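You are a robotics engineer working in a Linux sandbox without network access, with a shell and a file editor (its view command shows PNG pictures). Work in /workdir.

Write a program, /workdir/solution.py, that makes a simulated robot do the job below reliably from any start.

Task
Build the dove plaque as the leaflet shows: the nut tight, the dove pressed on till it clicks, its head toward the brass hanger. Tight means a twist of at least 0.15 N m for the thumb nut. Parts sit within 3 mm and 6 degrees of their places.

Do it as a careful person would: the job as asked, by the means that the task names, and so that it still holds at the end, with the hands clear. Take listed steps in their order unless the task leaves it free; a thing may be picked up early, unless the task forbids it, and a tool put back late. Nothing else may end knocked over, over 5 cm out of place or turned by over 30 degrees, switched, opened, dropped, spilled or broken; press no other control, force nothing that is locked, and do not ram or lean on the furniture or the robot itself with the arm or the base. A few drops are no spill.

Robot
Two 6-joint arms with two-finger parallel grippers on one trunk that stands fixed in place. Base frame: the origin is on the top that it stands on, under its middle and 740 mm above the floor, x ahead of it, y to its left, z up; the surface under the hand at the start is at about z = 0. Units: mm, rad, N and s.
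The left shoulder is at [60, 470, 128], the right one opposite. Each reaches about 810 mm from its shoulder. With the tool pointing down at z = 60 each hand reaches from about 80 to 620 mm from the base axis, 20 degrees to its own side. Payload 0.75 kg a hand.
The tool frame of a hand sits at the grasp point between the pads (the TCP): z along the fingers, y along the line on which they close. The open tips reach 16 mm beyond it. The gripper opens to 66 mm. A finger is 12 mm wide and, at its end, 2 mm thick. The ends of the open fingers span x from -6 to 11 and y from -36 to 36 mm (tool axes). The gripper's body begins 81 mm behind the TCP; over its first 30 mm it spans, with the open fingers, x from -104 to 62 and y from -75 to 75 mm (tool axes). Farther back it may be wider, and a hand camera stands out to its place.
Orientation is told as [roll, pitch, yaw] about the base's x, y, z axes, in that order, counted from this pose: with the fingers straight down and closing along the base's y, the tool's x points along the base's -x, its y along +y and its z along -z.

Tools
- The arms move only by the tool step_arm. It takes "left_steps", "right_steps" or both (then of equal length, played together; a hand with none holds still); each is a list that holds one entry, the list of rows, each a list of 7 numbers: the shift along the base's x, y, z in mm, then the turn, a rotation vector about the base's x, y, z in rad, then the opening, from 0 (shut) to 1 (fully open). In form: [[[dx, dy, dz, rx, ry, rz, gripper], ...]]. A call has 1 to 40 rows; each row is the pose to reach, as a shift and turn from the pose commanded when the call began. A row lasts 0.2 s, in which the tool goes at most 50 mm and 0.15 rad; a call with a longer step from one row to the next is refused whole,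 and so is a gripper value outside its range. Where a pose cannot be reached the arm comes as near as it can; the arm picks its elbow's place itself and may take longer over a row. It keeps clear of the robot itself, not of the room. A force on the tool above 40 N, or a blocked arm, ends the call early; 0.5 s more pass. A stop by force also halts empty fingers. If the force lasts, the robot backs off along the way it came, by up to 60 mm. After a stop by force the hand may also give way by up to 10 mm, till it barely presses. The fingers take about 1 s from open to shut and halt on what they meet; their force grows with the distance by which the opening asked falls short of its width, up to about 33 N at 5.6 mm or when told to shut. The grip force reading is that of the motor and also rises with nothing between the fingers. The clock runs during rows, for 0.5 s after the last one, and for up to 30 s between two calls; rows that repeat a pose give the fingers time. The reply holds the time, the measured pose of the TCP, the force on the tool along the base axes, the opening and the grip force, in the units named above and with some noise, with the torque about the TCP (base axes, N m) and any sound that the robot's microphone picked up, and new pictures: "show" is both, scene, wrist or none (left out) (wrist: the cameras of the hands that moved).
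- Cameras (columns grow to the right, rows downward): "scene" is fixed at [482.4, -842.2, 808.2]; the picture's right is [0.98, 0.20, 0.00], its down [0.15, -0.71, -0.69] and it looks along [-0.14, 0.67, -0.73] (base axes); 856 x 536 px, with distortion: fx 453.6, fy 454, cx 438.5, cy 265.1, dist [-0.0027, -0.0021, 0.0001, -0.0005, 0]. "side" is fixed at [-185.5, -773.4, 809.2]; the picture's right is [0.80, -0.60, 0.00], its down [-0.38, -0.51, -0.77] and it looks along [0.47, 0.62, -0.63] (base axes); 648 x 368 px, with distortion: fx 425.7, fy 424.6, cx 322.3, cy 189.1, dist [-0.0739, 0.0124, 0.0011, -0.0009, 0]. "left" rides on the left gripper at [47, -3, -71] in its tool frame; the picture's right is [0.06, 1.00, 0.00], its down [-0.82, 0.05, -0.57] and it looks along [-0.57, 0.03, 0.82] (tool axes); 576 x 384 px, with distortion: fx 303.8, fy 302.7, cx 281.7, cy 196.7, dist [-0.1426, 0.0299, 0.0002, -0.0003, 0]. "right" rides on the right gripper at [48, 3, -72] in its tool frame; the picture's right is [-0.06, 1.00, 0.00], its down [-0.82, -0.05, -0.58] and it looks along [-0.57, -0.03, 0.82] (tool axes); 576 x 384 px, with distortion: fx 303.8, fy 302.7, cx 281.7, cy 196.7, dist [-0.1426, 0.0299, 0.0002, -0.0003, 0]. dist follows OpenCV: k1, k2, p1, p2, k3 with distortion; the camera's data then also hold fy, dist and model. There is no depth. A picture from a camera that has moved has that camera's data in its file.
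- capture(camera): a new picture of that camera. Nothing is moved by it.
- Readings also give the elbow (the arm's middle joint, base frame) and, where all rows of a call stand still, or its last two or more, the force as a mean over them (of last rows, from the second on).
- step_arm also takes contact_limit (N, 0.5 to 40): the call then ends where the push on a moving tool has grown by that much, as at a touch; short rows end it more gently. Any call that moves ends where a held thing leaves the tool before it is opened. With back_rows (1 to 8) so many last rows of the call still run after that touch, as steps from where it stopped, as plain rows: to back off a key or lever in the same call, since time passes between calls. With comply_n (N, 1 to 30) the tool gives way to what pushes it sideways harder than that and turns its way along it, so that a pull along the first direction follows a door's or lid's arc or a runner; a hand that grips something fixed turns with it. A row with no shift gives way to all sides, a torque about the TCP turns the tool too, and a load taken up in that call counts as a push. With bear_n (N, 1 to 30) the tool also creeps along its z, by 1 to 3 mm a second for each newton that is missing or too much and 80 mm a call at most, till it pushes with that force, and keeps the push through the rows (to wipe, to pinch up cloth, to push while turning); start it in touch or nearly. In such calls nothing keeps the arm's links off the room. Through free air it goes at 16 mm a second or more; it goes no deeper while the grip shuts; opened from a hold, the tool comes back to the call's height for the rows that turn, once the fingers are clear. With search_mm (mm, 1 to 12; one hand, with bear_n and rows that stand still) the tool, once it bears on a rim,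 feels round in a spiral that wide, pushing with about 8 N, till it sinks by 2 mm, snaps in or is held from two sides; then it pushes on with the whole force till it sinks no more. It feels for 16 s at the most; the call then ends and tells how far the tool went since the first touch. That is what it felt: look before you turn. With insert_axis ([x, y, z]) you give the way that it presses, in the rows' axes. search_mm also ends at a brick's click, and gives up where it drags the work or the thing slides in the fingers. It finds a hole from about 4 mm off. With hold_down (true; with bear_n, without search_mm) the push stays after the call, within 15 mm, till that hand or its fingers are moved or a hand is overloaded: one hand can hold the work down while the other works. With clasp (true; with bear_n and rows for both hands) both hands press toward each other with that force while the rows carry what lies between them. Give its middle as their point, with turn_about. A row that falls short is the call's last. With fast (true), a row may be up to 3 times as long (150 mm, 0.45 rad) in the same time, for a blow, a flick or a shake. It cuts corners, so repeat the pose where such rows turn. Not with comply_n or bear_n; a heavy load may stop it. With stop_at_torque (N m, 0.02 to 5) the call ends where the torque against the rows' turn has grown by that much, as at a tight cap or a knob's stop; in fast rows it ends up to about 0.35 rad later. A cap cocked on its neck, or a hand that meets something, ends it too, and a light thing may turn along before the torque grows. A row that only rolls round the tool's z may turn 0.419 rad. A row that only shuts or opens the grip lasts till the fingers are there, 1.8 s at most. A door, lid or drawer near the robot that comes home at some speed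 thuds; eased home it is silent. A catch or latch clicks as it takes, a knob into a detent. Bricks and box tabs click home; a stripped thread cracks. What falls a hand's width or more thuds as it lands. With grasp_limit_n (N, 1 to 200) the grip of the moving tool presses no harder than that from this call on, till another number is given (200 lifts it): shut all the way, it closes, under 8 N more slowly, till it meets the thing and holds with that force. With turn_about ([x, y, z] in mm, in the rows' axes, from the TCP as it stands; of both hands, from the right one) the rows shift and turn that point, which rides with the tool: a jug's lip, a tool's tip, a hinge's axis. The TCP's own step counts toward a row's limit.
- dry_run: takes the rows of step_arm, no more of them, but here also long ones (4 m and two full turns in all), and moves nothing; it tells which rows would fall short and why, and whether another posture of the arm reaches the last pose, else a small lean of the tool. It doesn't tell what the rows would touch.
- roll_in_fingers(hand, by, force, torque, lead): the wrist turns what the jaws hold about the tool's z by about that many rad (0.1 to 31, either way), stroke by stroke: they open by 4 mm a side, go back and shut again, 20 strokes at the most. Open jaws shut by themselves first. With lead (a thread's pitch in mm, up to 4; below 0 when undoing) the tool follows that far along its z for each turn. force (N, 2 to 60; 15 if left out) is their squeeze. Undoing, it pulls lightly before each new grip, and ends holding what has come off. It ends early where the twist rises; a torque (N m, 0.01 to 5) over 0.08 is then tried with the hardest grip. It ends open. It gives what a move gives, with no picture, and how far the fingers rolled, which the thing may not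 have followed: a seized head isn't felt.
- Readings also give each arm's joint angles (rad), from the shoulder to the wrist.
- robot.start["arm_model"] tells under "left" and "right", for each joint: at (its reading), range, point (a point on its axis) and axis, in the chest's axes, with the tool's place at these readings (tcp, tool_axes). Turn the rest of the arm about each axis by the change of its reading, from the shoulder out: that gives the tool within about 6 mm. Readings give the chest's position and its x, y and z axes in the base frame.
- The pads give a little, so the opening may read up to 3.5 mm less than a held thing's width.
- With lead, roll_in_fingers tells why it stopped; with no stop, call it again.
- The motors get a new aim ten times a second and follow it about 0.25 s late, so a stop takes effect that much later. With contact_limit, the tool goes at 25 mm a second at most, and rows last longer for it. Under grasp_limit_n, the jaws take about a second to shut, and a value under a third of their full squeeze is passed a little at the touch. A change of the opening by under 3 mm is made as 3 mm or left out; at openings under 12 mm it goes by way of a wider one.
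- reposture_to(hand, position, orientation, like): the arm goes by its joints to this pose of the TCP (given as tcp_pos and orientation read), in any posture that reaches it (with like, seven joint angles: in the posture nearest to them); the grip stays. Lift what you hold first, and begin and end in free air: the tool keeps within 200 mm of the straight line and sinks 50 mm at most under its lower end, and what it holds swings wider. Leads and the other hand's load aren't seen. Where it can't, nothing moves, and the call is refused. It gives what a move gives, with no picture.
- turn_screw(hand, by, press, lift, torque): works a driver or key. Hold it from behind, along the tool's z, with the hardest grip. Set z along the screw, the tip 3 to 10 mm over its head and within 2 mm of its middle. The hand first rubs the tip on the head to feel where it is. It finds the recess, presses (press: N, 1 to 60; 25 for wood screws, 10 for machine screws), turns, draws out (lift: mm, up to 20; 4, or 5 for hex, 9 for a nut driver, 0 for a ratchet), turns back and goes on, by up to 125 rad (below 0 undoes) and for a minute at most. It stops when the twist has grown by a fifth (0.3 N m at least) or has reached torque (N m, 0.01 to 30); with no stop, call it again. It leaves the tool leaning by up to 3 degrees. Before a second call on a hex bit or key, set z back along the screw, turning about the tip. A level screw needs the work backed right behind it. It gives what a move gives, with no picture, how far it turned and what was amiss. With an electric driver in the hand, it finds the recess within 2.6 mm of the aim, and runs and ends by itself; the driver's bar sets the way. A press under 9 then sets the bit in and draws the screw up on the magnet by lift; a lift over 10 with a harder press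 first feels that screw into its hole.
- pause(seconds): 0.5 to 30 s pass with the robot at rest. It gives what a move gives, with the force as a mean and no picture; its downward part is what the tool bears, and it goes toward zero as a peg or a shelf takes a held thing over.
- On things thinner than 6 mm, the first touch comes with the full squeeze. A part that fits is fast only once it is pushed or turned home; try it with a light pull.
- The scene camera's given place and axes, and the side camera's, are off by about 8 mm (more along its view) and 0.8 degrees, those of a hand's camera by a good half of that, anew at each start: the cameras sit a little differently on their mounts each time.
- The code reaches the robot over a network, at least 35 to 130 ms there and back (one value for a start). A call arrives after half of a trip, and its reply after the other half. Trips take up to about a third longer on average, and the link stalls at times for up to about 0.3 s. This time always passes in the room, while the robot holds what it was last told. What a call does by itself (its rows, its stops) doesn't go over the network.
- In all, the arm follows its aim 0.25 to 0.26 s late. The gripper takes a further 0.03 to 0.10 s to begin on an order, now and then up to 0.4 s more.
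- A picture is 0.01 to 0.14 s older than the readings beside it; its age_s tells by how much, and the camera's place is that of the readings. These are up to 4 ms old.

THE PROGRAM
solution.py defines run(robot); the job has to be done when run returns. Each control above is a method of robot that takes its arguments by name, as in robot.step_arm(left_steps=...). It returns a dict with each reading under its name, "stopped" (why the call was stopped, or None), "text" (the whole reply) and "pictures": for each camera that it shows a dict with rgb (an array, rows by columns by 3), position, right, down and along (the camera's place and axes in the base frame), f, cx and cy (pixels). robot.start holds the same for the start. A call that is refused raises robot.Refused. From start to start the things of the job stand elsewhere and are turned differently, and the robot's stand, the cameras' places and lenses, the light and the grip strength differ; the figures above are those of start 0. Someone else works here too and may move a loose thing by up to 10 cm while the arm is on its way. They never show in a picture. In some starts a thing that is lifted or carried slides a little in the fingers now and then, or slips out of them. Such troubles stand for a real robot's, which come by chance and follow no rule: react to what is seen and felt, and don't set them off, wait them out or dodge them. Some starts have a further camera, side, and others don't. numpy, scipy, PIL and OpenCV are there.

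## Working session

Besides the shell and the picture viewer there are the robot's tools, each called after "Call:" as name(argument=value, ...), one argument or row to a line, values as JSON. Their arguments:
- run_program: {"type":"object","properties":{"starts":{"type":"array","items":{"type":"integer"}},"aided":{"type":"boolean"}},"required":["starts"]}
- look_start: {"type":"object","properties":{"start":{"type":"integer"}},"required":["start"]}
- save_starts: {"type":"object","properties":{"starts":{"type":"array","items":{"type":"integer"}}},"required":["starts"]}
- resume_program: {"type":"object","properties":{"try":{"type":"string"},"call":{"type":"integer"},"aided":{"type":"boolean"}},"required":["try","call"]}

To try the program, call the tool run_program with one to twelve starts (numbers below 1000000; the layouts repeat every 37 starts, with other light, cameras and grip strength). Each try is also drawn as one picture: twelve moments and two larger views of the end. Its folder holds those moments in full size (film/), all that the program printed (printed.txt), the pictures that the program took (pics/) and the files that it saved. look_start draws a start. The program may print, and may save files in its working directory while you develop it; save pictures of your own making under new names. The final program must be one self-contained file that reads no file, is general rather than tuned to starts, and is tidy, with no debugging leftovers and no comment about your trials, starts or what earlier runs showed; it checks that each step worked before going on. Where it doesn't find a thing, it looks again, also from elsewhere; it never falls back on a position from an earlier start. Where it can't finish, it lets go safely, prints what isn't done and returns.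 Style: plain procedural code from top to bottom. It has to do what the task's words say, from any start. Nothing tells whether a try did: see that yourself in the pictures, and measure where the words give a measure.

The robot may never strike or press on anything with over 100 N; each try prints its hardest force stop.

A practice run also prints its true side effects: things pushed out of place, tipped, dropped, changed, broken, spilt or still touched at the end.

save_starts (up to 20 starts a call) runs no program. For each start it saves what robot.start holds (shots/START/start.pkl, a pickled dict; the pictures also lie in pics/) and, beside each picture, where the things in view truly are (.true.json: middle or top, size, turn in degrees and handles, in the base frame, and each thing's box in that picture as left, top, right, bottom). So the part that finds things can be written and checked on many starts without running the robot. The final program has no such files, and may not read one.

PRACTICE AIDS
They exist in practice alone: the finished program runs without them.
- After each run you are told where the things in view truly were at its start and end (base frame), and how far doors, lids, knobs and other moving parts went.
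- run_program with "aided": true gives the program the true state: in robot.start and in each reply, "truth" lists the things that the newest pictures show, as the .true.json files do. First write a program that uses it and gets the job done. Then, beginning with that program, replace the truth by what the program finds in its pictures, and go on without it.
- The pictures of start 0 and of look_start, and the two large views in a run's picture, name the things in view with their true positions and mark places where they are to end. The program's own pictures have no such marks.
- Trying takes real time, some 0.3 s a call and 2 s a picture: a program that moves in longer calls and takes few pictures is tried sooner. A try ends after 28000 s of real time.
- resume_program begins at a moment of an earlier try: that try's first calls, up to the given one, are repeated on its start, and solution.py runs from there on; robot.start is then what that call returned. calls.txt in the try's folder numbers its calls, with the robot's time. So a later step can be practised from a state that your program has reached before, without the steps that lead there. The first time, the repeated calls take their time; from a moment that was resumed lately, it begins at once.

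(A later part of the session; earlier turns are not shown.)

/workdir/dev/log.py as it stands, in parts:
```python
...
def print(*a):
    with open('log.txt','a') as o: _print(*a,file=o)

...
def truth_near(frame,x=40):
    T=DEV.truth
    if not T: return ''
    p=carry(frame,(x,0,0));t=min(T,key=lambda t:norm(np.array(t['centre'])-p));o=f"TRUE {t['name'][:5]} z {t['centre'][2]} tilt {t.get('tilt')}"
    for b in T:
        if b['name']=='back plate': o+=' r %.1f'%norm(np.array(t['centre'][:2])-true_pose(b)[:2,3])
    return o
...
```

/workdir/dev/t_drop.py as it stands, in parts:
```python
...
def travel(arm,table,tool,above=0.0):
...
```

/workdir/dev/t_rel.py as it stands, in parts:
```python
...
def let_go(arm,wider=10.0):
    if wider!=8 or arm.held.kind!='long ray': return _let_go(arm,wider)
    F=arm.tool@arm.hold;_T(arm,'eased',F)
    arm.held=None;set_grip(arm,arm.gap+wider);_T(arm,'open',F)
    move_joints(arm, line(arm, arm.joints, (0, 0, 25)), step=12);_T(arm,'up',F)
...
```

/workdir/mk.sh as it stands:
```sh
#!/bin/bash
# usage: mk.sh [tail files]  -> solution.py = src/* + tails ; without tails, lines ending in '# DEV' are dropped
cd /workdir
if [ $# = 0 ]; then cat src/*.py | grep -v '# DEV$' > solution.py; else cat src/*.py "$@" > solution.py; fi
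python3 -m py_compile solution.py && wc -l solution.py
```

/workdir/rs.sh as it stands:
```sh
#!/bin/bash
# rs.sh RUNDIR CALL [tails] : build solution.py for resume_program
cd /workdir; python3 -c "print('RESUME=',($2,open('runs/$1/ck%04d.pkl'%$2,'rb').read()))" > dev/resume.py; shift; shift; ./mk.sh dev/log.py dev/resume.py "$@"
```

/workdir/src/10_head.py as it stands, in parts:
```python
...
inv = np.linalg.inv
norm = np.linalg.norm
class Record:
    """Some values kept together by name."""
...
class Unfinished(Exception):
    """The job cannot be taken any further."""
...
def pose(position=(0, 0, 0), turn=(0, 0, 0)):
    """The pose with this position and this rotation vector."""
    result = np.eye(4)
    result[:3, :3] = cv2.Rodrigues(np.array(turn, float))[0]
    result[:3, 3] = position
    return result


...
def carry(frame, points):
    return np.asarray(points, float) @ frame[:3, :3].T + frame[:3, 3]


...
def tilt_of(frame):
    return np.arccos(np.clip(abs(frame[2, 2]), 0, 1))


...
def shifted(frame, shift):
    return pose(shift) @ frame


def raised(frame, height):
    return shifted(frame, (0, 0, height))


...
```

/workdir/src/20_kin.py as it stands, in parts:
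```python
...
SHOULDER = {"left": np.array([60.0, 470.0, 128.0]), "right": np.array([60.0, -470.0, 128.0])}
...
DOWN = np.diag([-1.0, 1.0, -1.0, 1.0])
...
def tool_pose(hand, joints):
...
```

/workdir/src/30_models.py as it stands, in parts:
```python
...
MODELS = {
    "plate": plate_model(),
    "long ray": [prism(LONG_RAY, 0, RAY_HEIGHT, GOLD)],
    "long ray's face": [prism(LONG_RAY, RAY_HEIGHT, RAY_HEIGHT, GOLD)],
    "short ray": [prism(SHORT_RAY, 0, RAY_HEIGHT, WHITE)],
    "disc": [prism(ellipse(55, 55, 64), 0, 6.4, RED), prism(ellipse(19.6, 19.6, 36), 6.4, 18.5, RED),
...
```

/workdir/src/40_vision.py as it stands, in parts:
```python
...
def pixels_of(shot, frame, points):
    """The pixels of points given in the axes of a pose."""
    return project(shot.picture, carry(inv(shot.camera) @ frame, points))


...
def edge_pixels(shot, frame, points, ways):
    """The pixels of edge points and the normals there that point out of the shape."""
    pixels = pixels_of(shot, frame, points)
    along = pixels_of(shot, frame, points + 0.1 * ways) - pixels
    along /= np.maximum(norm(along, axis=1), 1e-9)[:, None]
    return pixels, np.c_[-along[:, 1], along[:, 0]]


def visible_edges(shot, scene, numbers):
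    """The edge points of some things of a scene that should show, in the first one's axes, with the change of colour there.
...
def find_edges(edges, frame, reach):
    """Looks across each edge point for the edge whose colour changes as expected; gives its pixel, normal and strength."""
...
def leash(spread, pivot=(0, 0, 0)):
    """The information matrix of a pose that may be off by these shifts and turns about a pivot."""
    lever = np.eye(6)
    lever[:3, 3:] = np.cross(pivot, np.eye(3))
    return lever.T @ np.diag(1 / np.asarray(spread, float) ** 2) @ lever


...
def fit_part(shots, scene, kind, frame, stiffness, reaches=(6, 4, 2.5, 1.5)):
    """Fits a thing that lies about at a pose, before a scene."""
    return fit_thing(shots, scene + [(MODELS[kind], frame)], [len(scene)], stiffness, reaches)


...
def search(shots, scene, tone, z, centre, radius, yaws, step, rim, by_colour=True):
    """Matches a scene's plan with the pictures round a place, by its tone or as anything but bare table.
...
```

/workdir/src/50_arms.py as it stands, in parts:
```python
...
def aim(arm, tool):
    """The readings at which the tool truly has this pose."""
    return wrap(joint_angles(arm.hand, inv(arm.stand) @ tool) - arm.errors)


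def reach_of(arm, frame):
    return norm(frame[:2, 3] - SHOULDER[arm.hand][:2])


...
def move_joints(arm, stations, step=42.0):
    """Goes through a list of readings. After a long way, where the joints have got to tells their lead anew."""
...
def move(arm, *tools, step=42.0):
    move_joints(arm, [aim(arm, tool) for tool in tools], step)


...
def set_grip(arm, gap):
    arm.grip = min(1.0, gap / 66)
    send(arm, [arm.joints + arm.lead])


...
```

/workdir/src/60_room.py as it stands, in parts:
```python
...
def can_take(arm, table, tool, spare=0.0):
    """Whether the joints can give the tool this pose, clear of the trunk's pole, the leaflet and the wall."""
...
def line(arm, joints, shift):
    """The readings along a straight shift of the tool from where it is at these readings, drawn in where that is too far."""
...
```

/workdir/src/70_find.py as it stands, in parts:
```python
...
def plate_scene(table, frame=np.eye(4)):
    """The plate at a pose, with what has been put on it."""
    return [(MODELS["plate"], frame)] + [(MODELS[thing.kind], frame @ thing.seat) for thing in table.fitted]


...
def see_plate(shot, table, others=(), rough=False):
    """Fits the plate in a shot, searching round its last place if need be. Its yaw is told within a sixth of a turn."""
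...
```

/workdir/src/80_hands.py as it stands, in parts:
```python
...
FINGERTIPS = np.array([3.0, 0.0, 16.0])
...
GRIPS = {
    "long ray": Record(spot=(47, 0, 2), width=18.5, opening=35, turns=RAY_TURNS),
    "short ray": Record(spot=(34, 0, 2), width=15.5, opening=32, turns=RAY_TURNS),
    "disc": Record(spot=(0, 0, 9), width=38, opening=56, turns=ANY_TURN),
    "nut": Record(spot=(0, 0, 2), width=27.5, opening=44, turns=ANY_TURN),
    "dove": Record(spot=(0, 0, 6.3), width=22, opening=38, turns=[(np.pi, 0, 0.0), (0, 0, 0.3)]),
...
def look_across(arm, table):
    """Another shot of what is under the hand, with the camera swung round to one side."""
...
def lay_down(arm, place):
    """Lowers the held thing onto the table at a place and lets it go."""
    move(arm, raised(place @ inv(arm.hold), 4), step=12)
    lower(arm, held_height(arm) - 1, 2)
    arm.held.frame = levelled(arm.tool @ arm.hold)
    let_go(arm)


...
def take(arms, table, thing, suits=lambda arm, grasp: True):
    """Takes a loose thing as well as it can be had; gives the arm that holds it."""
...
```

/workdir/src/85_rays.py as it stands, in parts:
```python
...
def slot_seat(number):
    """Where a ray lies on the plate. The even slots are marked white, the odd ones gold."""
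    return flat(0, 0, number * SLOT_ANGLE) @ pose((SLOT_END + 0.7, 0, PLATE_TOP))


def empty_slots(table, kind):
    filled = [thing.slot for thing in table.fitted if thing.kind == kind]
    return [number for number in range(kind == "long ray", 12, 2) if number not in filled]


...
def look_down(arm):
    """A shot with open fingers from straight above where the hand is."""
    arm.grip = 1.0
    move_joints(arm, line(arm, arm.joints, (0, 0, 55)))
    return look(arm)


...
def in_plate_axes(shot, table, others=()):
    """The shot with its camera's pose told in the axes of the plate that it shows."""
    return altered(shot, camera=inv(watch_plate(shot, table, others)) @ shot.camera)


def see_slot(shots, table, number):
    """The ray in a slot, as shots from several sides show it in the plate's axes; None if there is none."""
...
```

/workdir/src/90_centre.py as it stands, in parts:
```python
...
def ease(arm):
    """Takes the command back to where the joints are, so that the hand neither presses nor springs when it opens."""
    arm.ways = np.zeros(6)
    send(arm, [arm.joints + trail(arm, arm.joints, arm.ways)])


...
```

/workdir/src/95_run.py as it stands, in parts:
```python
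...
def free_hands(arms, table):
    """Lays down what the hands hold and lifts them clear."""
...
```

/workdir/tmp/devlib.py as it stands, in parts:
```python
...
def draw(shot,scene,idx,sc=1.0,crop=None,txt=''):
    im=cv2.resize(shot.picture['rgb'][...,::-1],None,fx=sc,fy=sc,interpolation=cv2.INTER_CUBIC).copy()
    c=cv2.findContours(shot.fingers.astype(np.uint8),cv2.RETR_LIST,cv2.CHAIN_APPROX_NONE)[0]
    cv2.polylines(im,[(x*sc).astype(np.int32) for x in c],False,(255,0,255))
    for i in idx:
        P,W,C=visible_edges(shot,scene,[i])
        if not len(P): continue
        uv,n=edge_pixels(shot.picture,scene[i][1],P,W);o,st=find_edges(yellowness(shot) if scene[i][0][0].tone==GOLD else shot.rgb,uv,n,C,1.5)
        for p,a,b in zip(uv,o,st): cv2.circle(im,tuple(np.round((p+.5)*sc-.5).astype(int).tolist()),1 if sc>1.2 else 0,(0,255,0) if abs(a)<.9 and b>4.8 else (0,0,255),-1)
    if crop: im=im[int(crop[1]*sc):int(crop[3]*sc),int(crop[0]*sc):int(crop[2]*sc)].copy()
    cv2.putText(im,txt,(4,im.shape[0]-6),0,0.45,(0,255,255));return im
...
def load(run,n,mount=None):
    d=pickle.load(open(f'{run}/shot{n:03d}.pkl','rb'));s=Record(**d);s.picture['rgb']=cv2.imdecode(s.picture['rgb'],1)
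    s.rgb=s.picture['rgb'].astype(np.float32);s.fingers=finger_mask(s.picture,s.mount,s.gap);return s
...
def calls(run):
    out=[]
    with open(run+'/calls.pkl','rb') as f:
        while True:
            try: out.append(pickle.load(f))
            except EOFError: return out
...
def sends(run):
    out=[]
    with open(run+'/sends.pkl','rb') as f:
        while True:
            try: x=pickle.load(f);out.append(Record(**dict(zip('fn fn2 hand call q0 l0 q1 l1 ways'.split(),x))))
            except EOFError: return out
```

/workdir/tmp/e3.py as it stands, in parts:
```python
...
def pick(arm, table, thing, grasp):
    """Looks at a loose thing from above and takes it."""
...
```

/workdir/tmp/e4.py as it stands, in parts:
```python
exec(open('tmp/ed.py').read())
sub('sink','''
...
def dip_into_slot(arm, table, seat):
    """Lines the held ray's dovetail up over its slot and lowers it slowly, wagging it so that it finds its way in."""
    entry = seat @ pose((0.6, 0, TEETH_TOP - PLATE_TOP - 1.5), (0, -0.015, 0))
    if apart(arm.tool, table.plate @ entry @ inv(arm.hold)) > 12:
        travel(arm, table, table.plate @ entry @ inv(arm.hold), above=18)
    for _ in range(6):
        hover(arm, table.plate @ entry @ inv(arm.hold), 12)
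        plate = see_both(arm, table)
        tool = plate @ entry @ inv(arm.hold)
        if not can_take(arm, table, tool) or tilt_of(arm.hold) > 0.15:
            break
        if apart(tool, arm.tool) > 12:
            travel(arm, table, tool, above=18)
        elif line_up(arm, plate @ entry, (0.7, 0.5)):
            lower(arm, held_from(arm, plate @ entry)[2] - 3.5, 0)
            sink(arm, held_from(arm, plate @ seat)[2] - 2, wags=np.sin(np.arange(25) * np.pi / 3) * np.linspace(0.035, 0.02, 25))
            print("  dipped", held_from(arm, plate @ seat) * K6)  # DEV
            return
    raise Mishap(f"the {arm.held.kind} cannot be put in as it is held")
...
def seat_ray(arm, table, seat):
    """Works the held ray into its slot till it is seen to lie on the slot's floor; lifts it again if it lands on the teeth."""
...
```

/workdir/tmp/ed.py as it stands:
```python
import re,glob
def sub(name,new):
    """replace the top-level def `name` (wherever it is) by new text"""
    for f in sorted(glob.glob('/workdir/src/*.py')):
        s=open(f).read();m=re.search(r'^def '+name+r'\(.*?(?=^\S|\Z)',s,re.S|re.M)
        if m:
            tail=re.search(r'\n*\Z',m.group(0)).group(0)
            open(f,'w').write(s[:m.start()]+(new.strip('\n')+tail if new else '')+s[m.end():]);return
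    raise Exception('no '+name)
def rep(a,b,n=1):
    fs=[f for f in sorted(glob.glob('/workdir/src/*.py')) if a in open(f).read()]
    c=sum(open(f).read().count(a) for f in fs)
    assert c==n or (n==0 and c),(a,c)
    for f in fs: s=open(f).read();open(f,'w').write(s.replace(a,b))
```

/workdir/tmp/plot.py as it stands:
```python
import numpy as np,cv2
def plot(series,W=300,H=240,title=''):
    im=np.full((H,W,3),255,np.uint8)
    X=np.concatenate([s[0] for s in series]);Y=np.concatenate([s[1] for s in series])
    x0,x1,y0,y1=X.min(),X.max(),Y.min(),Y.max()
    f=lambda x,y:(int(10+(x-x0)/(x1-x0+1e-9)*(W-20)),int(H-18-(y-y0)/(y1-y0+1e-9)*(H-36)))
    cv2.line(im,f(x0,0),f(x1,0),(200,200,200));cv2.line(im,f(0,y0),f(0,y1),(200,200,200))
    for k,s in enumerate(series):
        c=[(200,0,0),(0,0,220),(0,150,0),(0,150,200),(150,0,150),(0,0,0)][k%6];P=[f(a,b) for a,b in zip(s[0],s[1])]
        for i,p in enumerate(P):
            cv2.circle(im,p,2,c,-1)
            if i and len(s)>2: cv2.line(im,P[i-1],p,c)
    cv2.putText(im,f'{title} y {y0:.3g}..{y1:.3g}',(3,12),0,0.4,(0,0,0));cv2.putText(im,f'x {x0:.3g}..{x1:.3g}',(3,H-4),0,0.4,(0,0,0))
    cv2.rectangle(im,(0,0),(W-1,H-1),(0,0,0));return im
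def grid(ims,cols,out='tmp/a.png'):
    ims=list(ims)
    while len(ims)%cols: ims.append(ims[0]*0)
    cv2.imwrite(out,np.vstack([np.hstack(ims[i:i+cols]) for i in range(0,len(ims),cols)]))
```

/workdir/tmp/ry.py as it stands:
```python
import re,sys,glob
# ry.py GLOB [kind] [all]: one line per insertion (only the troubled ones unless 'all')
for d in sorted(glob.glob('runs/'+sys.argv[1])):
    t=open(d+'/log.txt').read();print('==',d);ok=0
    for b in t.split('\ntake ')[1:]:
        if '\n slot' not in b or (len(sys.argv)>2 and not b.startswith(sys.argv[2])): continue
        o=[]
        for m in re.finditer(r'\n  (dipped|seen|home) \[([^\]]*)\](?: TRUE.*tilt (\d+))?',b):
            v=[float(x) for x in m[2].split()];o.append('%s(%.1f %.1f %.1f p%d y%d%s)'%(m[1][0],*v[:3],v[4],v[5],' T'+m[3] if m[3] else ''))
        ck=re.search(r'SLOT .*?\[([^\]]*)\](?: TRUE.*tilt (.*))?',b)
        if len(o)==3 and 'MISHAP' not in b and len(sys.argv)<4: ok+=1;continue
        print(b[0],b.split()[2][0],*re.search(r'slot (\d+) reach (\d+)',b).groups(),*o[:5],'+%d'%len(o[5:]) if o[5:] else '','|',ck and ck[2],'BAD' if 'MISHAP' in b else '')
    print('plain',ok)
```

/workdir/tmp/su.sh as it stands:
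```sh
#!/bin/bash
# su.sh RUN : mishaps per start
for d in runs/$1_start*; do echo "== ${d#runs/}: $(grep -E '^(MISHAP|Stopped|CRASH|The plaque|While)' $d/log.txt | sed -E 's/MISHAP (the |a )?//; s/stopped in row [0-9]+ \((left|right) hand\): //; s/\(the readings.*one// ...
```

Call:
run_program(
  starts=[3,4,17],
  aided=true,
)

```text
start 3: the program ran to its end; ended at 756 s after 445 calls; force stops 0; side effects: none; picture: runs/028_start3/film.png
truly, at the start (base frame, mm): back plate middle [371.0, -60.0, 31.0], turned -76.0 degrees; long ray middle [346.0, 133.0, 6.0], turned 5.0 degrees; long ray middle [126.0, 149.0, 6.0], turned -27.0 degrees; long ray middle [431.0, 95.0, 6.0], turned -164.0 degrees; long ray middle [163.0, -53.0, 6.0], turned -107.0 degrees; long ray middle [353.0, 192.0, 6.0], turned 10.0 degrees; long ray middle [300.0, 282.0, 6.0], turned -1.0 degrees; short ray middle [210.0, -216.0, 6.0], turned -58.0 degrees; short ray middle [421.0, -196.0, 6.0], turned 2.0 degrees; short ray middle [354.0, -498.0, 6.0], turned 137.0 degrees; short ray middle [181.0, -421.0, 6.0], turned -94.0 degrees; short ray middle [282.0, -341.0, 6.0], turned -15.0 degrees; short ray middle [379.0, -336.0, 6.0], turned 83.0 degrees; clamp disc middle [661.0, -425.0, 9.0], turned 24.0 degrees; thumb nut middle [448.0, -448.0, 6.0], turned 8.0 degrees; wooden dove middle [103.0, 303.0, 9.0], turned -149.0 degrees
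truly, at the end (base frame, mm): back plate middle [251.0, 5.0, 31.0], turned -102.0 degrees; long ray middle [211.0, -76.0, 15.0], turned -102.0 degrees; long ray middle [294.0, -49.0, 15.0], turned -42.0 degrees; long ray middle [312.0, 36.0, 15.0], turned 18.0 degrees; long ray middle [146.0, -19.0, 15.0], turned -161.0 degrees; long ray middle [164.0, 67.0, 15.0], turned 138.0 degrees; long ray middle [247.0, 95.0, 15.0], turned 78.0 degrees; short ray middle [210.0, -216.0, 6.0], turned -58.0 degrees; short ray middle [421.0, -196.0, 6.0], turned 2.0 degrees; short ray middle [354.0, -498.0, 6.0], turned 137.0 degrees; short ray middle [181.0, -421.0, 6.0], turned -94.0 degrees; short ray middle [282.0, -341.0, 6.0], turned -15.0 degrees; short ray middle [379.0, -336.0, 6.0], turned 83.0 degrees; clamp disc middle [661.0, -425.0, 9.0], turned 24.0 degrees; thumb nut middle [448.0, -448.0, 6.0], turned 8.0 degrees; wooden dove middle [103.0, 303.0, 9.0], turned -149.0 degrees

start 4: the program ran to its end; ended at 769 s after 449 calls; force stops 0; side effects: none; picture: runs/028_start4/film.png
truly, at the start (base frame, mm): back plate middle [389.0, -55.0, 31.0], turned -100.0 degrees; long ray middle [308.0, 365.0, 6.0], turned -38.0 degrees; long ray middle [244.0, 132.0, 6.0], turned -46.0 degrees; long ray middle [147.0, 231.0, 6.0], turned -65.0 degrees; long ray middle [630.0, 184.0, 6.0], turned -100.0 degrees; long ray middle [419.0, 178.0, 6.0], turned -30.0 degrees; long ray middle [466.0, 268.0, 6.0], turned -30.0 degrees; short ray middle [247.0, -256.0, 6.0], turned -69.0 degrees; short ray middle [176.0, -61.0, 6.0], turned -17.0 degrees; short ray middle [121.0, -255.0, 6.0], turned -22.0 degrees; short ray middle [383.0,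 -255.0, 6.0], turned 123.0 degrees; short ray middle [464.0, -436.0, 6.0], turned -91.0 degrees; short ray middle [307.0, -173.0, 6.0], turned 171.0 degrees; clamp disc middle [366.0, -405.0, 9.0], turned -168.0 degrees; thumb nut middle [454.0, -295.0, 6.0], turned -161.0 degrees; wooden dove middle [495.0, 380.0, 9.0], turned -98.0 degrees
truly, at the end (base frame, mm): back plate middle [245.0, 2.0, 31.0], turned -101.0 degrees; long ray middle [208.0, -80.0, 15.0], turned -100.0 degrees; long ray middle [306.0, 35.0, 15.0], turned 19.0 degrees; long ray middle [141.0, -23.0, 15.0], turned -161.0 degrees; long ray middle [290.0, -50.0, 15.0], turned -40.0 degrees; long ray middle [157.0, 63.0, 15.0], turned 140.0 degrees; long ray middle [240.0, 92.0, 15.0], turned 79.0 degrees; short ray middle [247.0, -256.0, 6.0], turned -69.0 degrees; short ray middle [117.0, -177.0, 6.0], turned -57.0 degrees; short ray middle [121.0, -255.0, 6.0], turned -22.0 degrees; short ray middle [383.0, -255.0, 6.0], turned 123.0 degrees; short ray middle [464.0, -436.0, 6.0], turned -91.0 degrees; short ray middle [307.0, -173.0, 6.0], turned 171.0 degrees; clamp disc middle [366.0, -405.0, 9.0], turned -168.0 degrees; thumb nut middle [454.0, -295.0, 6.0], turned -161.0 degrees; wooden dove middle [495.0, 380.0, 9.0], turned -98.0 degrees

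start 17: the program ran to its end; ended at 986 s after 559 calls; force stops 0; side effects: none; picture: runs/028_start17/film.png
truly, at the start (base frame, mm): back plate middle [412.0, -1.0, 31.0], turned -99.0 degrees; long ray middle [280.0, 191.0, 6.0], turned 30.0 degrees; long ray middle [364.0, 283.0, 6.0], turned -8.0 degrees; long ray middle [220.0, 318.0, 6.0], turned 56.0 degrees; long ray middle [539.0, 144.0, 6.0], turned 18.0 degrees; long ray middle [401.0, 173.0, 6.0], turned -10.0 degrees; long ray middle [566.0, 233.0, 6.0], turned -1.0 degrees; short ray middle [359.0, -203.0, 6.0], turned 66.0 degrees; short ray middle [483.0, -151.0, 6.0], turned -164.0 degrees; short ray middle [227.0, -208.0, 6.0], turned 108.0 degrees; short ray middle [208.0, -451.0, 6.0], turned 82.0 degrees; short ray middle [197.0, 18.0, 6.0], turned 60.0 degrees; short ray middle [527.0, -533.0, 6.0], turned 18.0 degrees; clamp disc middle [329.0, -361.0, 9.0], turned -168.0 degrees; thumb nut middle [475.0, -256.0, 6.0], turned -46.0 degrees; wooden dove middle [541.0, 408.0, 9.0], turned -58.0 degrees
truly, at the end (base frame, mm): back plate middle [243.0, 2.0, 31.0], turned -101.0 degrees; long ray middle [304.0, 35.0, 15.0], turned 19.0 degrees; long ray middle [206.0, -80.0, 15.0], turned -100.0 degrees; long ray middle [139.0, -23.0, 15.0], turned -160.0 degrees; long ray middle [238.0, 92.0, 15.0], turned 79.0 degrees; long ray middle [288.0, -51.0, 15.0], turned -41.0 degrees; long ray middle [155.0, 63.0, 15.0], turned 139.0 degrees; short ray middle [359.0, -203.0, 6.0], turned 66.0 degrees; short ray middle [483.0, -151.0, 6.0], turned -164.0 degrees; short ray middle [227.0, -208.0, 6.0], turned 108.0 degrees; short ray middle [208.0, -451.0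, 6.0], turned 82.0 degrees; short ray middle [114.0, -177.0, 6.0], turned -57.0 degrees; short ray middle [527.0, -533.0, 6.0], turned 18.0 degrees; clamp disc middle [329.0, -361.0, 9.0], turned -168.0 degrees; thumb nut middle [475.0, -256.0, 6.0], turned -46.0 degrees; wooden dove middle [541.0, 408.0, 9.0], turned -58.0 degrees
```

```bash
cd /workdir && tmp/su.sh 028; python3 tmp/ry.py '028_*'; cat > tmp/rel.py <<'EOF'
import re,sys,glob
for d in sorted(glob.glob('runs/'+sys.argv[1])):
    for b in open(d+'/log.txt').read().split('\ntake ')[1:]:
        m=re.findall(r'REL (\w+) \d+ TRUE.*tilt (\d+) r (\S+) hand in plate (?:\[(.*)\]|None)',b)[-4:];k=re.search(r'SLOT .* tilt (\d+) r (\S+)',b)
        if k and m: print(b.split()[2][0],*re.search(r'slot (\d+) reach (\d+)',b).groups(),*['%s T%s %s (%s)'%(a[0],t,r,' '.join('%.1f'%float(x) for x in p.split())) for a,t,r,p in m],'| T',k[1],k[2])
EOF
python3 tmp/rel.py '028_*'
```

```text
== 028_start17: back plate otherwise@77;long notflat@129;long notflat@183;long notflat@232;long notflat@279;long notflat@510;Stopped, because test over. ;
== 028_start3: long notflat@362;Stopped, because test over. ;
== 028_start4: long did not go into its slot@299;long cannot be put in as it is held@353;long notflat@396;Stopped, because test over. ;
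== runs/028_start17
l l 9 569 d(0.5 0.1 3.3 p-11 y0) s(0.3 0.1 3.4 p-18 y0 T0) h(-0.5 -0.5 -0.2 p8 y0 T1)  | 11 r 89.7 BAD
l r 7 457 d(0.3 0.0 1.6 p-20 y7) s(-0.1 -0.0 1.9 p-15 y1 T1) h(-0.4 -0.0 -0.2 p0 y0 T1)  | 0 r 86.7 BAD
l r 7 455 d(1.2 0.5 2.4 p-17 y0) s(0.6 0.0 2.3 p-22 y-1 T1) h(-0.5 0.1 -0.6 p-4 y0 T0)  | 0 r 87.9 BAD
l r 7 456 d(1.7 2.0 0.1 p-23 y6) s(1.6 0.2 0.1 p-24 y-2 T1) h(-0.2 0.2 -0.7 p-5 y-2 T1)  | 0 r 87.3 BAD
l l 11 572 d(0.6 0.3 -0.6 p-8 y7) s(0.6 -0.1 -0.3 p-2 y1 T0) h(-0.6 0.4 0.9 p15 y-2 T1)  | 11 r 88.5 BAD
plain 6
== runs/028_start3
l l 1 506 d(0.1 1.7 1.1 p-15 y5) s(-0.1 0.3 3.2 p0 y-2 T1) h(-0.9 -0.0 4.5 p41 y-1 T2) h(-0.9 -0.0 4.7 p46 y1 T2) h(-0.9 0.0 4.9 p48 y1 T2) +3 | 0 r 87.5 
l l 7 508 d(0.4 -0.6 3.0 p-14 y4) s(0.3 -0.1 3.0 p-16 y5 T1) h(-0.6 0.3 5.5 p129 y-9 T9) h(-1.2 0.1 7.0 p140 y-6 T9) d(0.3 -1.5 3.8 p-11 y3) +4 | 0 r 87.3 
l l 9 570 d(-0.5 -0.5 2.9 p-9 y4) s(-0.8 0.2 3.1 p-9 y4 T1) h(-1.1 0.1 -0.2 p-3 y0 T1)  | 11 r 88.5 BAD
plain 4
== runs/028_start4
l l 7 508 d(0.0 -1.1 1.9 p-12 y4) s(-0.0 -0.9 2.0 p-13 y6 T2) d(1.0 -1.3 2.6 p-14 y0) s(0.6 -1.2 2.6 p-20 y-1 T2) d(1.1 -0.8 2.1 p-16 y6) +2 | None BAD
l l 11 572  | None BAD
l l 11 572 d(0.3 0.6 -0.2 p-6 y3) s(0.5 -0.4 0.1 p1 y0 T0) h(-0.4 0.1 0.2 p4 y-2 T0)  | 11 r 89.0 BAD
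plain 6
l 9 569 h T1 86.8 (49.6 -0.0 17.0) e T1 87.8 (49.9 0.2 17.9) o T11 89.7 (49.5 0.0 18.3) u T11 89.7 (48.9 -0.3 38.2) | T 11 89.7
r 7 457 h T1 86.7 (50.8 0.2 17.8) e T1 86.7 (50.8 0.2 17.7) o T0 86.7 (50.8 0.2 17.6) u T0 86.7 (51.9 2.2 41.2) | T 0 86.7
r 7 455 h T0 87.0 (50.8 0.1 18.4) e T0 87.9 (50.8 0.2 18.3) o T0 87.9 (51.0 0.3 18.3) u T0 87.9 (52.0 1.0 41.3) | T 0 87.9
r 7 456 h T1 88.0 (51.0 0.1 17.6) e T1 88.0 (51.0 0.2 17.5) o T0 87.3 (51.1 1.1 17.6) u T0 87.3 (51.6 3.1 41.0) | T 0 87.3
r 9 417 h T0 86.8 (53.1 0.1 17.9) e T0 86.8 (53.1 0.1 17.8) o T0 86.8 (53.3 0.2 17.8) u T0 86.8 (53.2 0.0 42.9) | T 0 86.8
l 5 422 h T0 87.3 (47.4 -0.1 16.3) e T0 87.3 (47.4 -0.2 16.3) o T0 87.3 (47.4 -0.3 16.2) u T0 87.3 (49.4 -0.8 38.4) | T 0 87.3
l 3 425 h T0 87.4 (49.8 -0.2 16.8) e T0 87.4 (50.0 -0.2 16.8) o T0 87.4 (50.0 -0.2 16.8) u T0 87.4 (50.5 -0.2 41.7) | T 0 87.4
l 7 505 h T2 87.1 (48.4 -0.3 17.4) e T2 87.1 (48.3 -0.4 17.5) o T0 87.1 (48.4 0.4 17.6) u T0 87.1 (47.9 -0.1 40.8) | T 0 87.1
l 1 507 h T2 87.1 (50.1 -0.0 17.3) e T2 87.1 (50.1 0.1 17.3) o T0 87.1 (50.5 0.1 17.3) u T0 87.1 (50.2 1.3 40.8) | T 0 87.1
l 11 572 h T1 87.1 (51.0 0.1 16.9) e T1 87.8 (51.0 0.4 17.0) o T11 88.5 (50.8 0.5 15.3) u T11 88.5 (49.2 1.3 34.6) | T 11 88.5
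r 11 478 h T0 87.8 (49.9 0.2 17.1) e T0 87.8 (49.8 0.2 17.0) o T0 87.8 (49.7 0.1 17.0) u T0 87.8 (49.9 -1.1 40.1) | T 0 87.8
l 3 425 h T0 86.6 (49.1 -0.1 18.6) e T0 86.6 (48.9 0.1 18.4) o T0 86.6 (48.2 -0.1 18.4) u T0 86.6 (50.1 1.4 41.4) | T 0 86.6
l 5 429 h T1 87.3 (49.6 -0.2 17.6) e T1 87.3 (49.7 -0.0 17.5) o T0 87.3 (48.7 -0.3 17.3) u T0 87.3 (50.6 -1.3 41.2) | T 0 87.3
l 1 506 h T1 87.5 (51.7 -0.1 15.3) e T1 87.5 (51.5 -0.0 14.8) o T0 87.5 (50.9 0.2 14.8) u T0 87.5 (50.5 1.8 39.6) | T 0 87.5
l 7 508 h T2 87.0 (46.8 -0.2 20.6) e T2 87.3 (47.1 0.1 20.5) o T0 87.3 (47.0 0.2 20.5) u T0 87.3 (47.0 -0.9 46.1) | T 0 87.3
l 9 570 h T1 87.3 (52.1 -0.3 18.4) e T1 87.3 (52.3 -0.3 18.0) o T11 88.5 (52.2 -0.1 17.9) u T11 88.5 (52.6 -0.2 41.2) | T 11 88.5
r 9 418 h T1 87.3 (49.6 -0.2 16.3) e T1 87.3 (49.6 -0.2 16.2) o T0 87.3 (49.6 -0.7 16.2) u T0 87.3 (51.3 -1.1 39.2) | T 0 87.3
l 11 566 h T0 87.2 (47.9 -0.2 18.4) e T0 87.1 (48.4 -0.5 18.1) o T0 87.1 (48.2 -1.1 18.1) u T0 87.1 (47.9 -0.8 45.8) | T 0 87.1
l 9 572 h T0 87.7 (49.4 0.1 19.4) e T0 87.7 (49.5 0.1 19.4) o T0 87.7 (49.4 0.1 19.4) u T0 87.7 (50.8 0.5 45.1) | T 0 87.7
l 3 422 h T0 87.6 (49.2 -0.2 17.1) e T0 87.6 (49.2 -0.2 17.0) o T0 87.6 (48.9 -1.1 17.2) u T0 87.6 (50.0 0.7 42.6) | T 0 87.6
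l 5 426 h T1 88.3 (50.4 -0.0 19.9) e T1 88.3 (50.1 0.2 19.9) o T0 87.6 (50.0 0.0 19.9) u T0 87.6 (50.6 -0.6 43.3) | T 0 87.6
l 1 505 h T1 87.1 (49.6 -0.0 18.3) e T1 86.7 (49.6 -0.3 18.4) o T0 86.7 (49.4 0.3 18.5) u T0 86.7 (48.9 1.1 42.7) | T 0 86.7
l 7 506 h T1 87.1 (48.9 -0.0 18.2) e T1 87.1 (49.0 -0.1 18.4) o T0 87.1 (49.4 -0.2 18.4) u T0 87.1 (49.1 -2.5 41.3) | T 0 87.1
l 11 572 h T0 86.9 (49.4 -0.1 17.2) e T0 87.6 (49.6 0.0 16.9) o T11 89.0 (49.5 0.3 17.0) u T11 89.0 (47.5 1.5 36.2) | T 11 89.0
r 11 475 h T0 87.1 (49.0 -0.1 15.5) e T0 87.1 (48.9 -0.2 15.5) o T0 87.1 (49.1 0.7 16.7) u T0 87.1 (48.2 -0.7 38.9) | T 0 87.1
```

```bash
cd /workdir && cat > tmp/f2.py <<'EOF'
exec(open('/workdir/tmp/devlib.py').read())
R=[]
for run in sorted(glob.glob('runs/02[5678]_*')):
    S=sends(run);C=calls(run)
    for s in S:
        if s.fn in('set_grip','settle','move_joints'):
            T=tool_pose(s.hand,s.q1);w=T[:2,3]-SHOULDER[s.hand][:2];r=norm(w);u=w/r;F=C[s.call][2][s.hand+'_contact_force'];M=np.array(C[s.call][2][s.hand+'_moment'])
            Mw=M+np.cross(T[:3,2]*.2,F);R.append((s.q1[2],r,np.dot(F[:2],u),np.dot(Mw[:2],[-u[1],u[0]]),s.l1[4]*1e3,s.fn=='set_grip',s.q1[4]))
R=np.array(R)
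for a in np.arange(.4,2.2,.1):
    x=R[(R[:,0]>a)&(R[:,0]<=a+.1)];y=x[x[:,5]>0];print('%.1f'%a,len(x),'reach %.0f'%np.median(y[:,1]),'F',np.percentile(abs(x[:,2]),[50,90]),'wrist M',np.percentile(abs(x[:,3]),[50,90]),'grip only',len(y),np.percentile(abs(y[:,3]),[50,90]) if len(y) else '','corr %.2f'%np.corrcoef(x[:,3],x[:,4])[0,1])
EOF
python3 tmp/f2.py 2>/dev/null
```

```text
0.4 32 reach nan F [25.29 30.02] wrist M [4.51 5.64] grip only 0  corr -0.09
0.5 80 reach 573 F [26.36 31.19] wrist M [5.   5.94] grip only 3 [4.54 4.7 ] corr 0.06
0.6 88 reach 579 F [11.72 30.9 ] wrist M [2.11 5.87] grip only 9 [2.31 4.39] corr 0.11
0.7 239 reach 572 F [11.85 30.53] wrist M [2.25 5.75] grip only 33 [1.98 4.66] corr 0.15
0.8 198 reach 562 F [ 9.63 27.32] wrist M [1.78 5.34] grip only 23 [1.81 3.19] corr 0.27
0.9 89 reach 555 F [10.72 25.28] wrist M [1.99 4.83] grip only 9 [1.01 2.42] corr 0.41
1.0 111 reach 544 F [ 7.4  22.41] wrist M [1.42 4.17] grip only 8 [0.91 3.59] corr 0.15
1.1 419 reach 525 F [ 4.44 20.94] wrist M [0.8  3.88] grip only 23 [1.  2.7] corr 0.28
1.2 953 reach 507 F [ 4.4  18.06] wrist M [0.71 3.34] grip only 206 [1.04 2.36] corr 0.20
1.3 570 reach 495 F [ 4.33 16.  ] wrist M [0.71 2.89] grip only 153 [0.91 2.06] corr 0.13
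1.4 242 reach 478 F [ 3.73 16.13] wrist M [0.59 2.92] grip only 40 [1.05 2.04] corr 0.24
1.5 326 reach 460 F [ 3.15 14.67] wrist M [0.5  2.65] grip only 51 [1.07 2.15] corr 0.15
1.6 464 reach 446 F [ 2.98 12.57] wrist M [0.46 2.34] grip only 74 [1.04 2.14] corr 0.06
1.7 526 reach 425 F [ 3.58 13.97] wrist M [0.61 2.56] grip only 82 [0.78 2.15] corr 0.15
1.8 295 reach 414 F [ 9.49 13.32] wrist M [1.83 2.64] grip only 49 [0.66 1.56] corr 0.23
1.9 678 reach 383 F [5.49 7.58] wrist M [1.54 2.16] grip only 48 [0.59 1.33] corr 0.14
2.0 106 reach 352 F [ 5.5  11.69] wrist M [1.13 2.44] grip only 19 [1.1  1.37] corr 0.02
2.1 209 reach 329 F [ 5.18 11.43] wrist M [0.88 2.34] grip only 20 [0.55 1.33] corr 0.16
```

```bash
cd /workdir && cat > dev/t_rel2.py <<'EOF'

def next_step(arms,table):
    arm=arms[0];thing=[t for t in table.loose if t.kind=='long ray'][0];number=empty_slots(table,'long ray')[0];seat=slot_seat(number)
    for i in range(20):
        v=VARIANTS[i%len(VARIANTS)]
        try:
            lean=0.2 if 'L' in v else 0
            grasp=min((raised(pose(GRIPS['long ray'].spot),5*lean)@DOWN@pose(turn=(0,s*lean,0))@pose(-FINGERTIPS) for s in (1,-1)),key=lambda g:-aim(arm,table.plate@seat@g)[2])
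            pick(arm,table,thing,grasp);move_joints(arm,line(arm,arm.joints,(0,0,60)),step=12)
            seat_ray(arm,table,seat);F=arm.tool@arm.hold
            if 'N' not in v: ease(arm)
            if 'S' in v: set_grip(arm,arm.gap)
            let_go(arm,8);s=look_down(arm);print('VAR',v,truth_near(F))
            thing.frame=see_slot([in_plate_axes(x,table) for x in (s,look_across(arm,table))],table,number).frame
        except Mishap as m:
            print('MISHAP',v,m);free_hands(arms,table)
    raise Unfinished('test over')
EOF
echo "VARIANTS=['A','S','L','NS']" > dev/t_cfg.py
python3 - <<'EOF'
exec(open('tmp/ed.py').read())
rep("if not can_take(arm, table, tool) or tilt_of(arm.hold) > 0.15:","if not can_take(arm, table, tool) or not -0.2 < arm.hold[2, 0] < 0.35:")
EOF
python3 - <<'EOF'
exec(open('/workdir/tmp/devlib.py').read())
g=pose((47,0,2))@DOWN@pose(turn=(0,-.2,0))@pose(-FINGERTIPS);print(carry(g,(0,0,-200)),inv(g)[2,0])
EOF
grep -B1 -A9 "^take" runs/028_start17/log.txt | grep "^CK\|^ slot" | tr '\n' ';'; grep -B4 "cannot be put in" runs/02[78]_*/log.txt | grep held | cut -c1-150
```

```text
[  7.03   0.   214.29] 0.19866933079506122
CK 60 0 t 119.3;CK 74 0 t 155.9;CK 93 0 t 193.9; slot 9 reach 569;CK 129 0 t 255.3;CK 144 0 t 288.2; slot 7 reach 457;CK 183 0 t 355.0;CK 198 0 t 383.1; slot 7 reach 455;CK 232 0 t 433.5;CK 248 0 t 464.2; slot 7 reach 456;CK 279 0 t 507.2;CK 295 0 t 537.5; slot 9 reach 417;CK 328 1 t 589.4; slot 5 reach 422;CK 366 2 t 657.9; slot 3 reach 425;CK 402 3 t 717.4; slot 7 reach 505;CK 434 4 t 769.1; slot 1 reach 507;CK 469 5 t 829.6; slot 11 reach 572;CK 510 5 t 897.9;CK 526 5 t 934.6; slot 11 reach 478;runs/027_start2/log.txt-  held 51 share 0.71 0.90 n 78 [   2.34   -0.14   -5.38   -2.4  -159.43    3.78] 18.0
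runs/027_start2/log.txt:MISHAP the long ray cannot be put in as it is held call 163
runs/027_start3/log.txt-  held 95 share 0.70 0.91 n 83 [ -0.29   0.09  -3.04   0.11 172.68   2.54] 18.2
runs/027_start3/log.txt:MISHAP the long ray cannot be put in as it is held call 478
runs/028_start4/log.txt-  held 95 share 0.76 0.76 n 65 [  -0.59    0.34   -0.03    0.46 -114.72  -17.09] 19.2
runs/028_start4/log.txt:MISHAP the long ray cannot be put in as it is held call 353
```

```bash
cd /workdir && ./rs.sh 028_start17 469 dev/t_cfg.py dev/t_rel2.py
```

```text
2095 solution.py
```

Call:
resume_program(
  try="028_start17",
  call=469,
  aided=true,
)

```text
start 17: the program ran to its end; ended at 1580 s after 462 calls; force stops 0; side effects: none; picture: runs/029_start17/film.png
truly, at the start (base frame, mm): back plate middle [412.0, -1.0, 31.0], turned -99.0 degrees; long ray middle [280.0, 191.0, 6.0], turned 30.0 degrees; long ray middle [364.0, 283.0, 6.0], turned -8.0 degrees; long ray middle [220.0, 318.0, 6.0], turned 56.0 degrees; long ray middle [539.0, 144.0, 6.0], turned 18.0 degrees; long ray middle [401.0, 173.0, 6.0], turned -10.0 degrees; long ray middle [566.0, 233.0, 6.0], turned -1.0 degrees; short ray middle [359.0, -203.0, 6.0], turned 66.0 degrees; short ray middle [483.0, -151.0, 6.0], turned -164.0 degrees; short ray middle [227.0, -208.0, 6.0], turned 108.0 degrees; short ray middle [208.0, -451.0, 6.0], turned 82.0 degrees; short ray middle [197.0, 18.0, 6.0], turned 60.0 degrees; short ray middle [527.0, -533.0, 6.0], turned 18.0 degrees; clamp disc middle [329.0, -361.0, 9.0], turned -168.0 degrees; thumb nut middle [475.0, -256.0, 6.0], turned -46.0 degrees; wooden dove middle [541.0, 408.0, 9.0], turned -58.0 degrees
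truly, at the end (base frame, mm): back plate middle [224.0, 29.0, 31.0], turned -98.0 degrees; long ray middle [283.0, 64.0, 15.0], turned 21.0 degrees; long ray middle [190.0, -54.0, 15.0], turned -97.0 degrees; long ray middle [121.0, -1.0, 15.0], turned -157.0 degrees; long ray middle [214.0, 119.0, 15.0], turned 82.0 degrees; long ray middle [271.0, -21.0, 15.0], turned -38.0 degrees; long ray middle [133.0, 86.0, 15.0], turned 142.0 degrees; short ray middle [359.0, -203.0, 6.0], turned 66.0 degrees; short ray middle [483.0, -151.0, 6.0], turned -164.0 degrees; short ray middle [227.0, -208.0, 6.0], turned 108.0 degrees; short ray middle [208.0, -451.0, 6.0], turned 82.0 degrees; short ray middle [114.0, -177.0, 6.0], turned -57.0 degrees; short ray middle [527.0, -533.0, 6.0], turned 18.0 degrees; clamp disc middle [329.0, -361.0, 9.0], turned -168.0 degrees; thumb nut middle [475.0, -256.0, 6.0], turned -46.0 degrees; wooden dove middle [541.0, 408.0, 9.0], turned -58.0 degrees
```

```bash
cd /workdir && d=$(ls -d runs/029*); grep "^VAR\|^MISHAP\|CRASH" $d/log.txt | cut -c1-120
```

```text
VAR A TRUE long  z 16.0 tilt 11 r 88.4
MISHAP S the long ray lies otherwise than was thought
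VAR L TRUE long  z 16.0 tilt 11 r 89.3
MISHAP NS the long ray lies otherwise than was thought
MISHAP A the long ray lies otherwise than was thought
MISHAP S the long ray lies otherwise than was thought
VAR L TRUE long  z 16.0 tilt 11 r 89.1
MISHAP NS the long ray lies otherwise than was thought
MISHAP A the long ray lies otherwise than was thought
MISHAP S the long ray lies otherwise than was thought
VAR L TRUE long  z 15.0 tilt 0 r 87.7
VAR NS TRUE long  z 15.0 tilt 0 r 87.1
VAR A TRUE long  z 15.0 tilt 0 r 86.9
VAR S TRUE long  z 15.0 tilt 0 r 87.7
VAR L TRUE long  z 15.0 tilt 0 r 87.5
VAR NS TRUE long  z 15.0 tilt 0 r 87.5
VAR A TRUE long  z 15.0 tilt 2 r 87.5
VAR S TRUE long  z 15.0 tilt 0 r 86.7
VAR L TRUE long  z 16.0 tilt 11 r 90.3
VAR NS TRUE long  z 15.0 tilt 0 r 86.9
```

```bash
cd /workdir && cat > dev/t_rel2.py <<'EOF'

def next_step(arms,table):
    arm=arms[0];thing=[t for t in table.loose if t.kind=='long ray'][0];number=empty_slots(table,'long ray')[0];seat=slot_seat(number);P0=table.plate;home=thing.frame;isflat=False
    for i in range(21):
        v=VARIANTS[i%len(VARIANTS)]
        try:
            take([arm],table,thing)
            if isflat and tilt_of(arm.hold)<.1: move(arm,shifted(arm.tool,(P0-table.plate)[:3,3]),step=2)
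            move_joints(arm,line(arm,arm.joints,(0,0,40)),step=12)
            if tilt_of(arm.hold)>.1:
                travel(arm,table,home@inv(arm.hold),above=20);lay_down(arm,home);take([arm],table,thing)
            seat_ray(arm,table,seat);F=arm.tool@arm.hold
            if 'N' not in v: ease(arm)
            if 'S' in v: set_grip(arm,arm.gap)
            r=reach_of(arm,arm.tool);let_go(arm,8);s=look_down(arm);print('VAR',v,truth_near(F),int(r))
            ray=see_slot([in_plate_axes(x,table) for x in (s,look_across(arm,table))],table,number);thing.frame=ray.frame;isflat=tilt_of(ray.frame)<.11
        except Mishap as m:
            print('MISHAP',v,m);free_hands(arms,table);isflat=False
    raise Unfinished('test over')
EOF
echo "VARIANTS=['S','NS','A']" > dev/t_cfg.py; ./rs.sh 028_start17 469 dev/t_cfg.py dev/t_rel2.py
python3 - <<'EOF'
s=open('/workdir/tmp/devlib.py').read()
a=s.index('    for i in idx:');b=s.index("    if crop:")
s=s[:a]+'''    for i in idx:
        E=visible_edges(shot,scene,[i])
        if not len(E.points): continue
        uv,n=edge_pixels(shot,scene[i][1],E.points,E.ways);g,_,st=find_edges(E,scene[i][1],1.5);o=norm(g-uv,axis=1)
        for p,a,b in zip(uv,o,st): cv2.circle(im,tuple(np.round((p+.5)*sc-.5).astype(int).tolist()),1 if sc>1.2 else 0,(0,255,0) if abs(a)<.9 and b>4.8 else (0,0,255),-1)
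'''+s[b:]
open('/workdir/tmp/devlib.py','w').write(s)
EOF
cat > tmp/k4.py <<'EOF'
exec(open('/workdir/tmp/devlib.py').read())
ims=[]
for r,n,k in (('027_start17',64,7),('027_start3',44,5)):
    for i in (n,n+1):
        s=load('runs/'+r,i);T=Record(plate=s.plate,fitted=[Record(kind=a,seat=b) for a,b in s.fitted]);p=see_plate(s,T,[(MODELS['long ray'],s.plate@slot_seat(k))]).frame
        f=fit_part([s],plate_scene(T,p),'long ray',p@slot_seat(k),leash([1,.7,.01,.0003,.0003,.03]))
        c=pixels_of(s,f.frame,[(53,0,12)])[0];x0,y0=int(np.clip(c[0]-140,0,296)),int(np.clip(c[1]-(120 if i==n else 50),0,144))
        im=draw(s,plate_scene(T,p)+[(MODELS['long ray'],f.frame)],[len(T.fitted)+1],3,(x0+90,y0,x0+190,y0+240) if i==n else (x0+20,y0,x0+260,y0+100))
        ims.append(np.ascontiguousarray(np.rot90(im)) if i==n else im)
grid(ims,2)
EOF
python3 tmp/k4.py
```

```text
2097 solution.py
```

Call:
resume_program(
  try="028_start17",
  call=469,
  aided=true,
)

```text
start 17: the program ran to its end; ended at 2091 s after 771 calls; force stops 0; side effects: none; picture: runs/030_start17/film.png
truly, at the start (base frame, mm): back plate middle [412.0, -1.0, 31.0], turned -99.0 degrees; long ray middle [280.0, 191.0, 6.0], turned 30.0 degrees; long ray middle [364.0, 283.0, 6.0], turned -8.0 degrees; long ray middle [220.0, 318.0, 6.0], turned 56.0 degrees; long ray middle [539.0, 144.0, 6.0], turned 18.0 degrees; long ray middle [401.0, 173.0, 6.0], turned -10.0 degrees; long ray middle [566.0, 233.0, 6.0], turned -1.0 degrees; short ray middle [359.0, -203.0, 6.0], turned 66.0 degrees; short ray middle [483.0, -151.0, 6.0], turned -164.0 degrees; short ray middle [227.0, -208.0, 6.0], turned 108.0 degrees; short ray middle [208.0, -451.0, 6.0], turned 82.0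 degrees; short ray middle [197.0, 18.0, 6.0], turned 60.0 degrees; short ray middle [527.0, -533.0, 6.0], turned 18.0 degrees; clamp disc middle [329.0, -361.0, 9.0], turned -168.0 degrees; thumb nut middle [475.0, -256.0, 6.0], turned -46.0 degrees; wooden dove middle [541.0, 408.0, 9.0], turned -58.0 degrees
truly, at the end (base frame, mm): back plate middle [243.0, 4.0, 31.0], turned -101.0 degrees; long ray middle [313.0, 34.0, 15.0], turned 11.0 degrees; long ray middle [206.0, -86.0, 15.0], turned -97.0 degrees; long ray middle [139.0, -19.0, 15.0], turned -161.0 degrees; long ray middle [238.0, 100.0, 16.0], turned 79.0 degrees; long ray middle [287.0, -49.0, 15.0], turned -41.0 degrees; long ray middle [155.0, 69.0, 16.0], turned 138.0 degrees; short ray middle [359.0, -203.0, 6.0], turned 66.0 degrees; short ray middle [483.0, -151.0, 6.0], turned -164.0 degrees; short ray middle [227.0, -208.0, 6.0], turned 108.0 degrees; short ray middle [208.0, -451.0, 6.0], turned 82.0 degrees; short ray middle [114.0, -177.0, 6.0], turned -57.0 degrees; short ray middle [527.0, -533.0, 6.0], turned 18.0 degrees; clamp disc middle [329.0, -361.0, 9.0], turned -168.0 degrees; thumb nut middle [475.0, -256.0, 6.0], turned -46.0 degrees; wooden dove middle [541.0, 408.0, 9.0], turned -58.0 degrees
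```

```bash
cd /workdir && d=$(ls -d runs/030*); grep "^VAR\|^MISHAP\|CRASH" $d/log.txt | cut -c1-120 | sed 's/TRUE long  z ....//' | tr '\n' ';'
```

```text
VAR S  tilt 0 r 87.1 565;MISHAP NS the fingers did not get down round the thing;VAR A  tilt 2 r 86.9 563;VAR S  tilt 0 r 87.1 563;VAR NS  tilt 0 r 88.0 561;VAR A  tilt 0 r 87.0 562;VAR S  tilt 1 r 87.1 566;VAR NS  tilt 0 r 86.6 565;VAR A  tilt 0 r 87.0 565;VAR S  tilt 0 r 87.0 562;VAR NS  tilt 0 r 87.2 565;VAR A  tilt 0 r 87.9 564;VAR S  tilt 0 r 87.0 563;VAR NS  tilt 0 r 87.1 561;VAR A  tilt 0 r 87.0 563;VAR S  tilt 11 r 89.2 565;VAR NS  tilt 0 r 87.8 561;VAR A  tilt 0 r 87.2 563;VAR S  tilt 11 r 89.8 566;VAR NS  tilt 0 r 87.0 564;VAR A  tilt 2 r 87.0 563;
```

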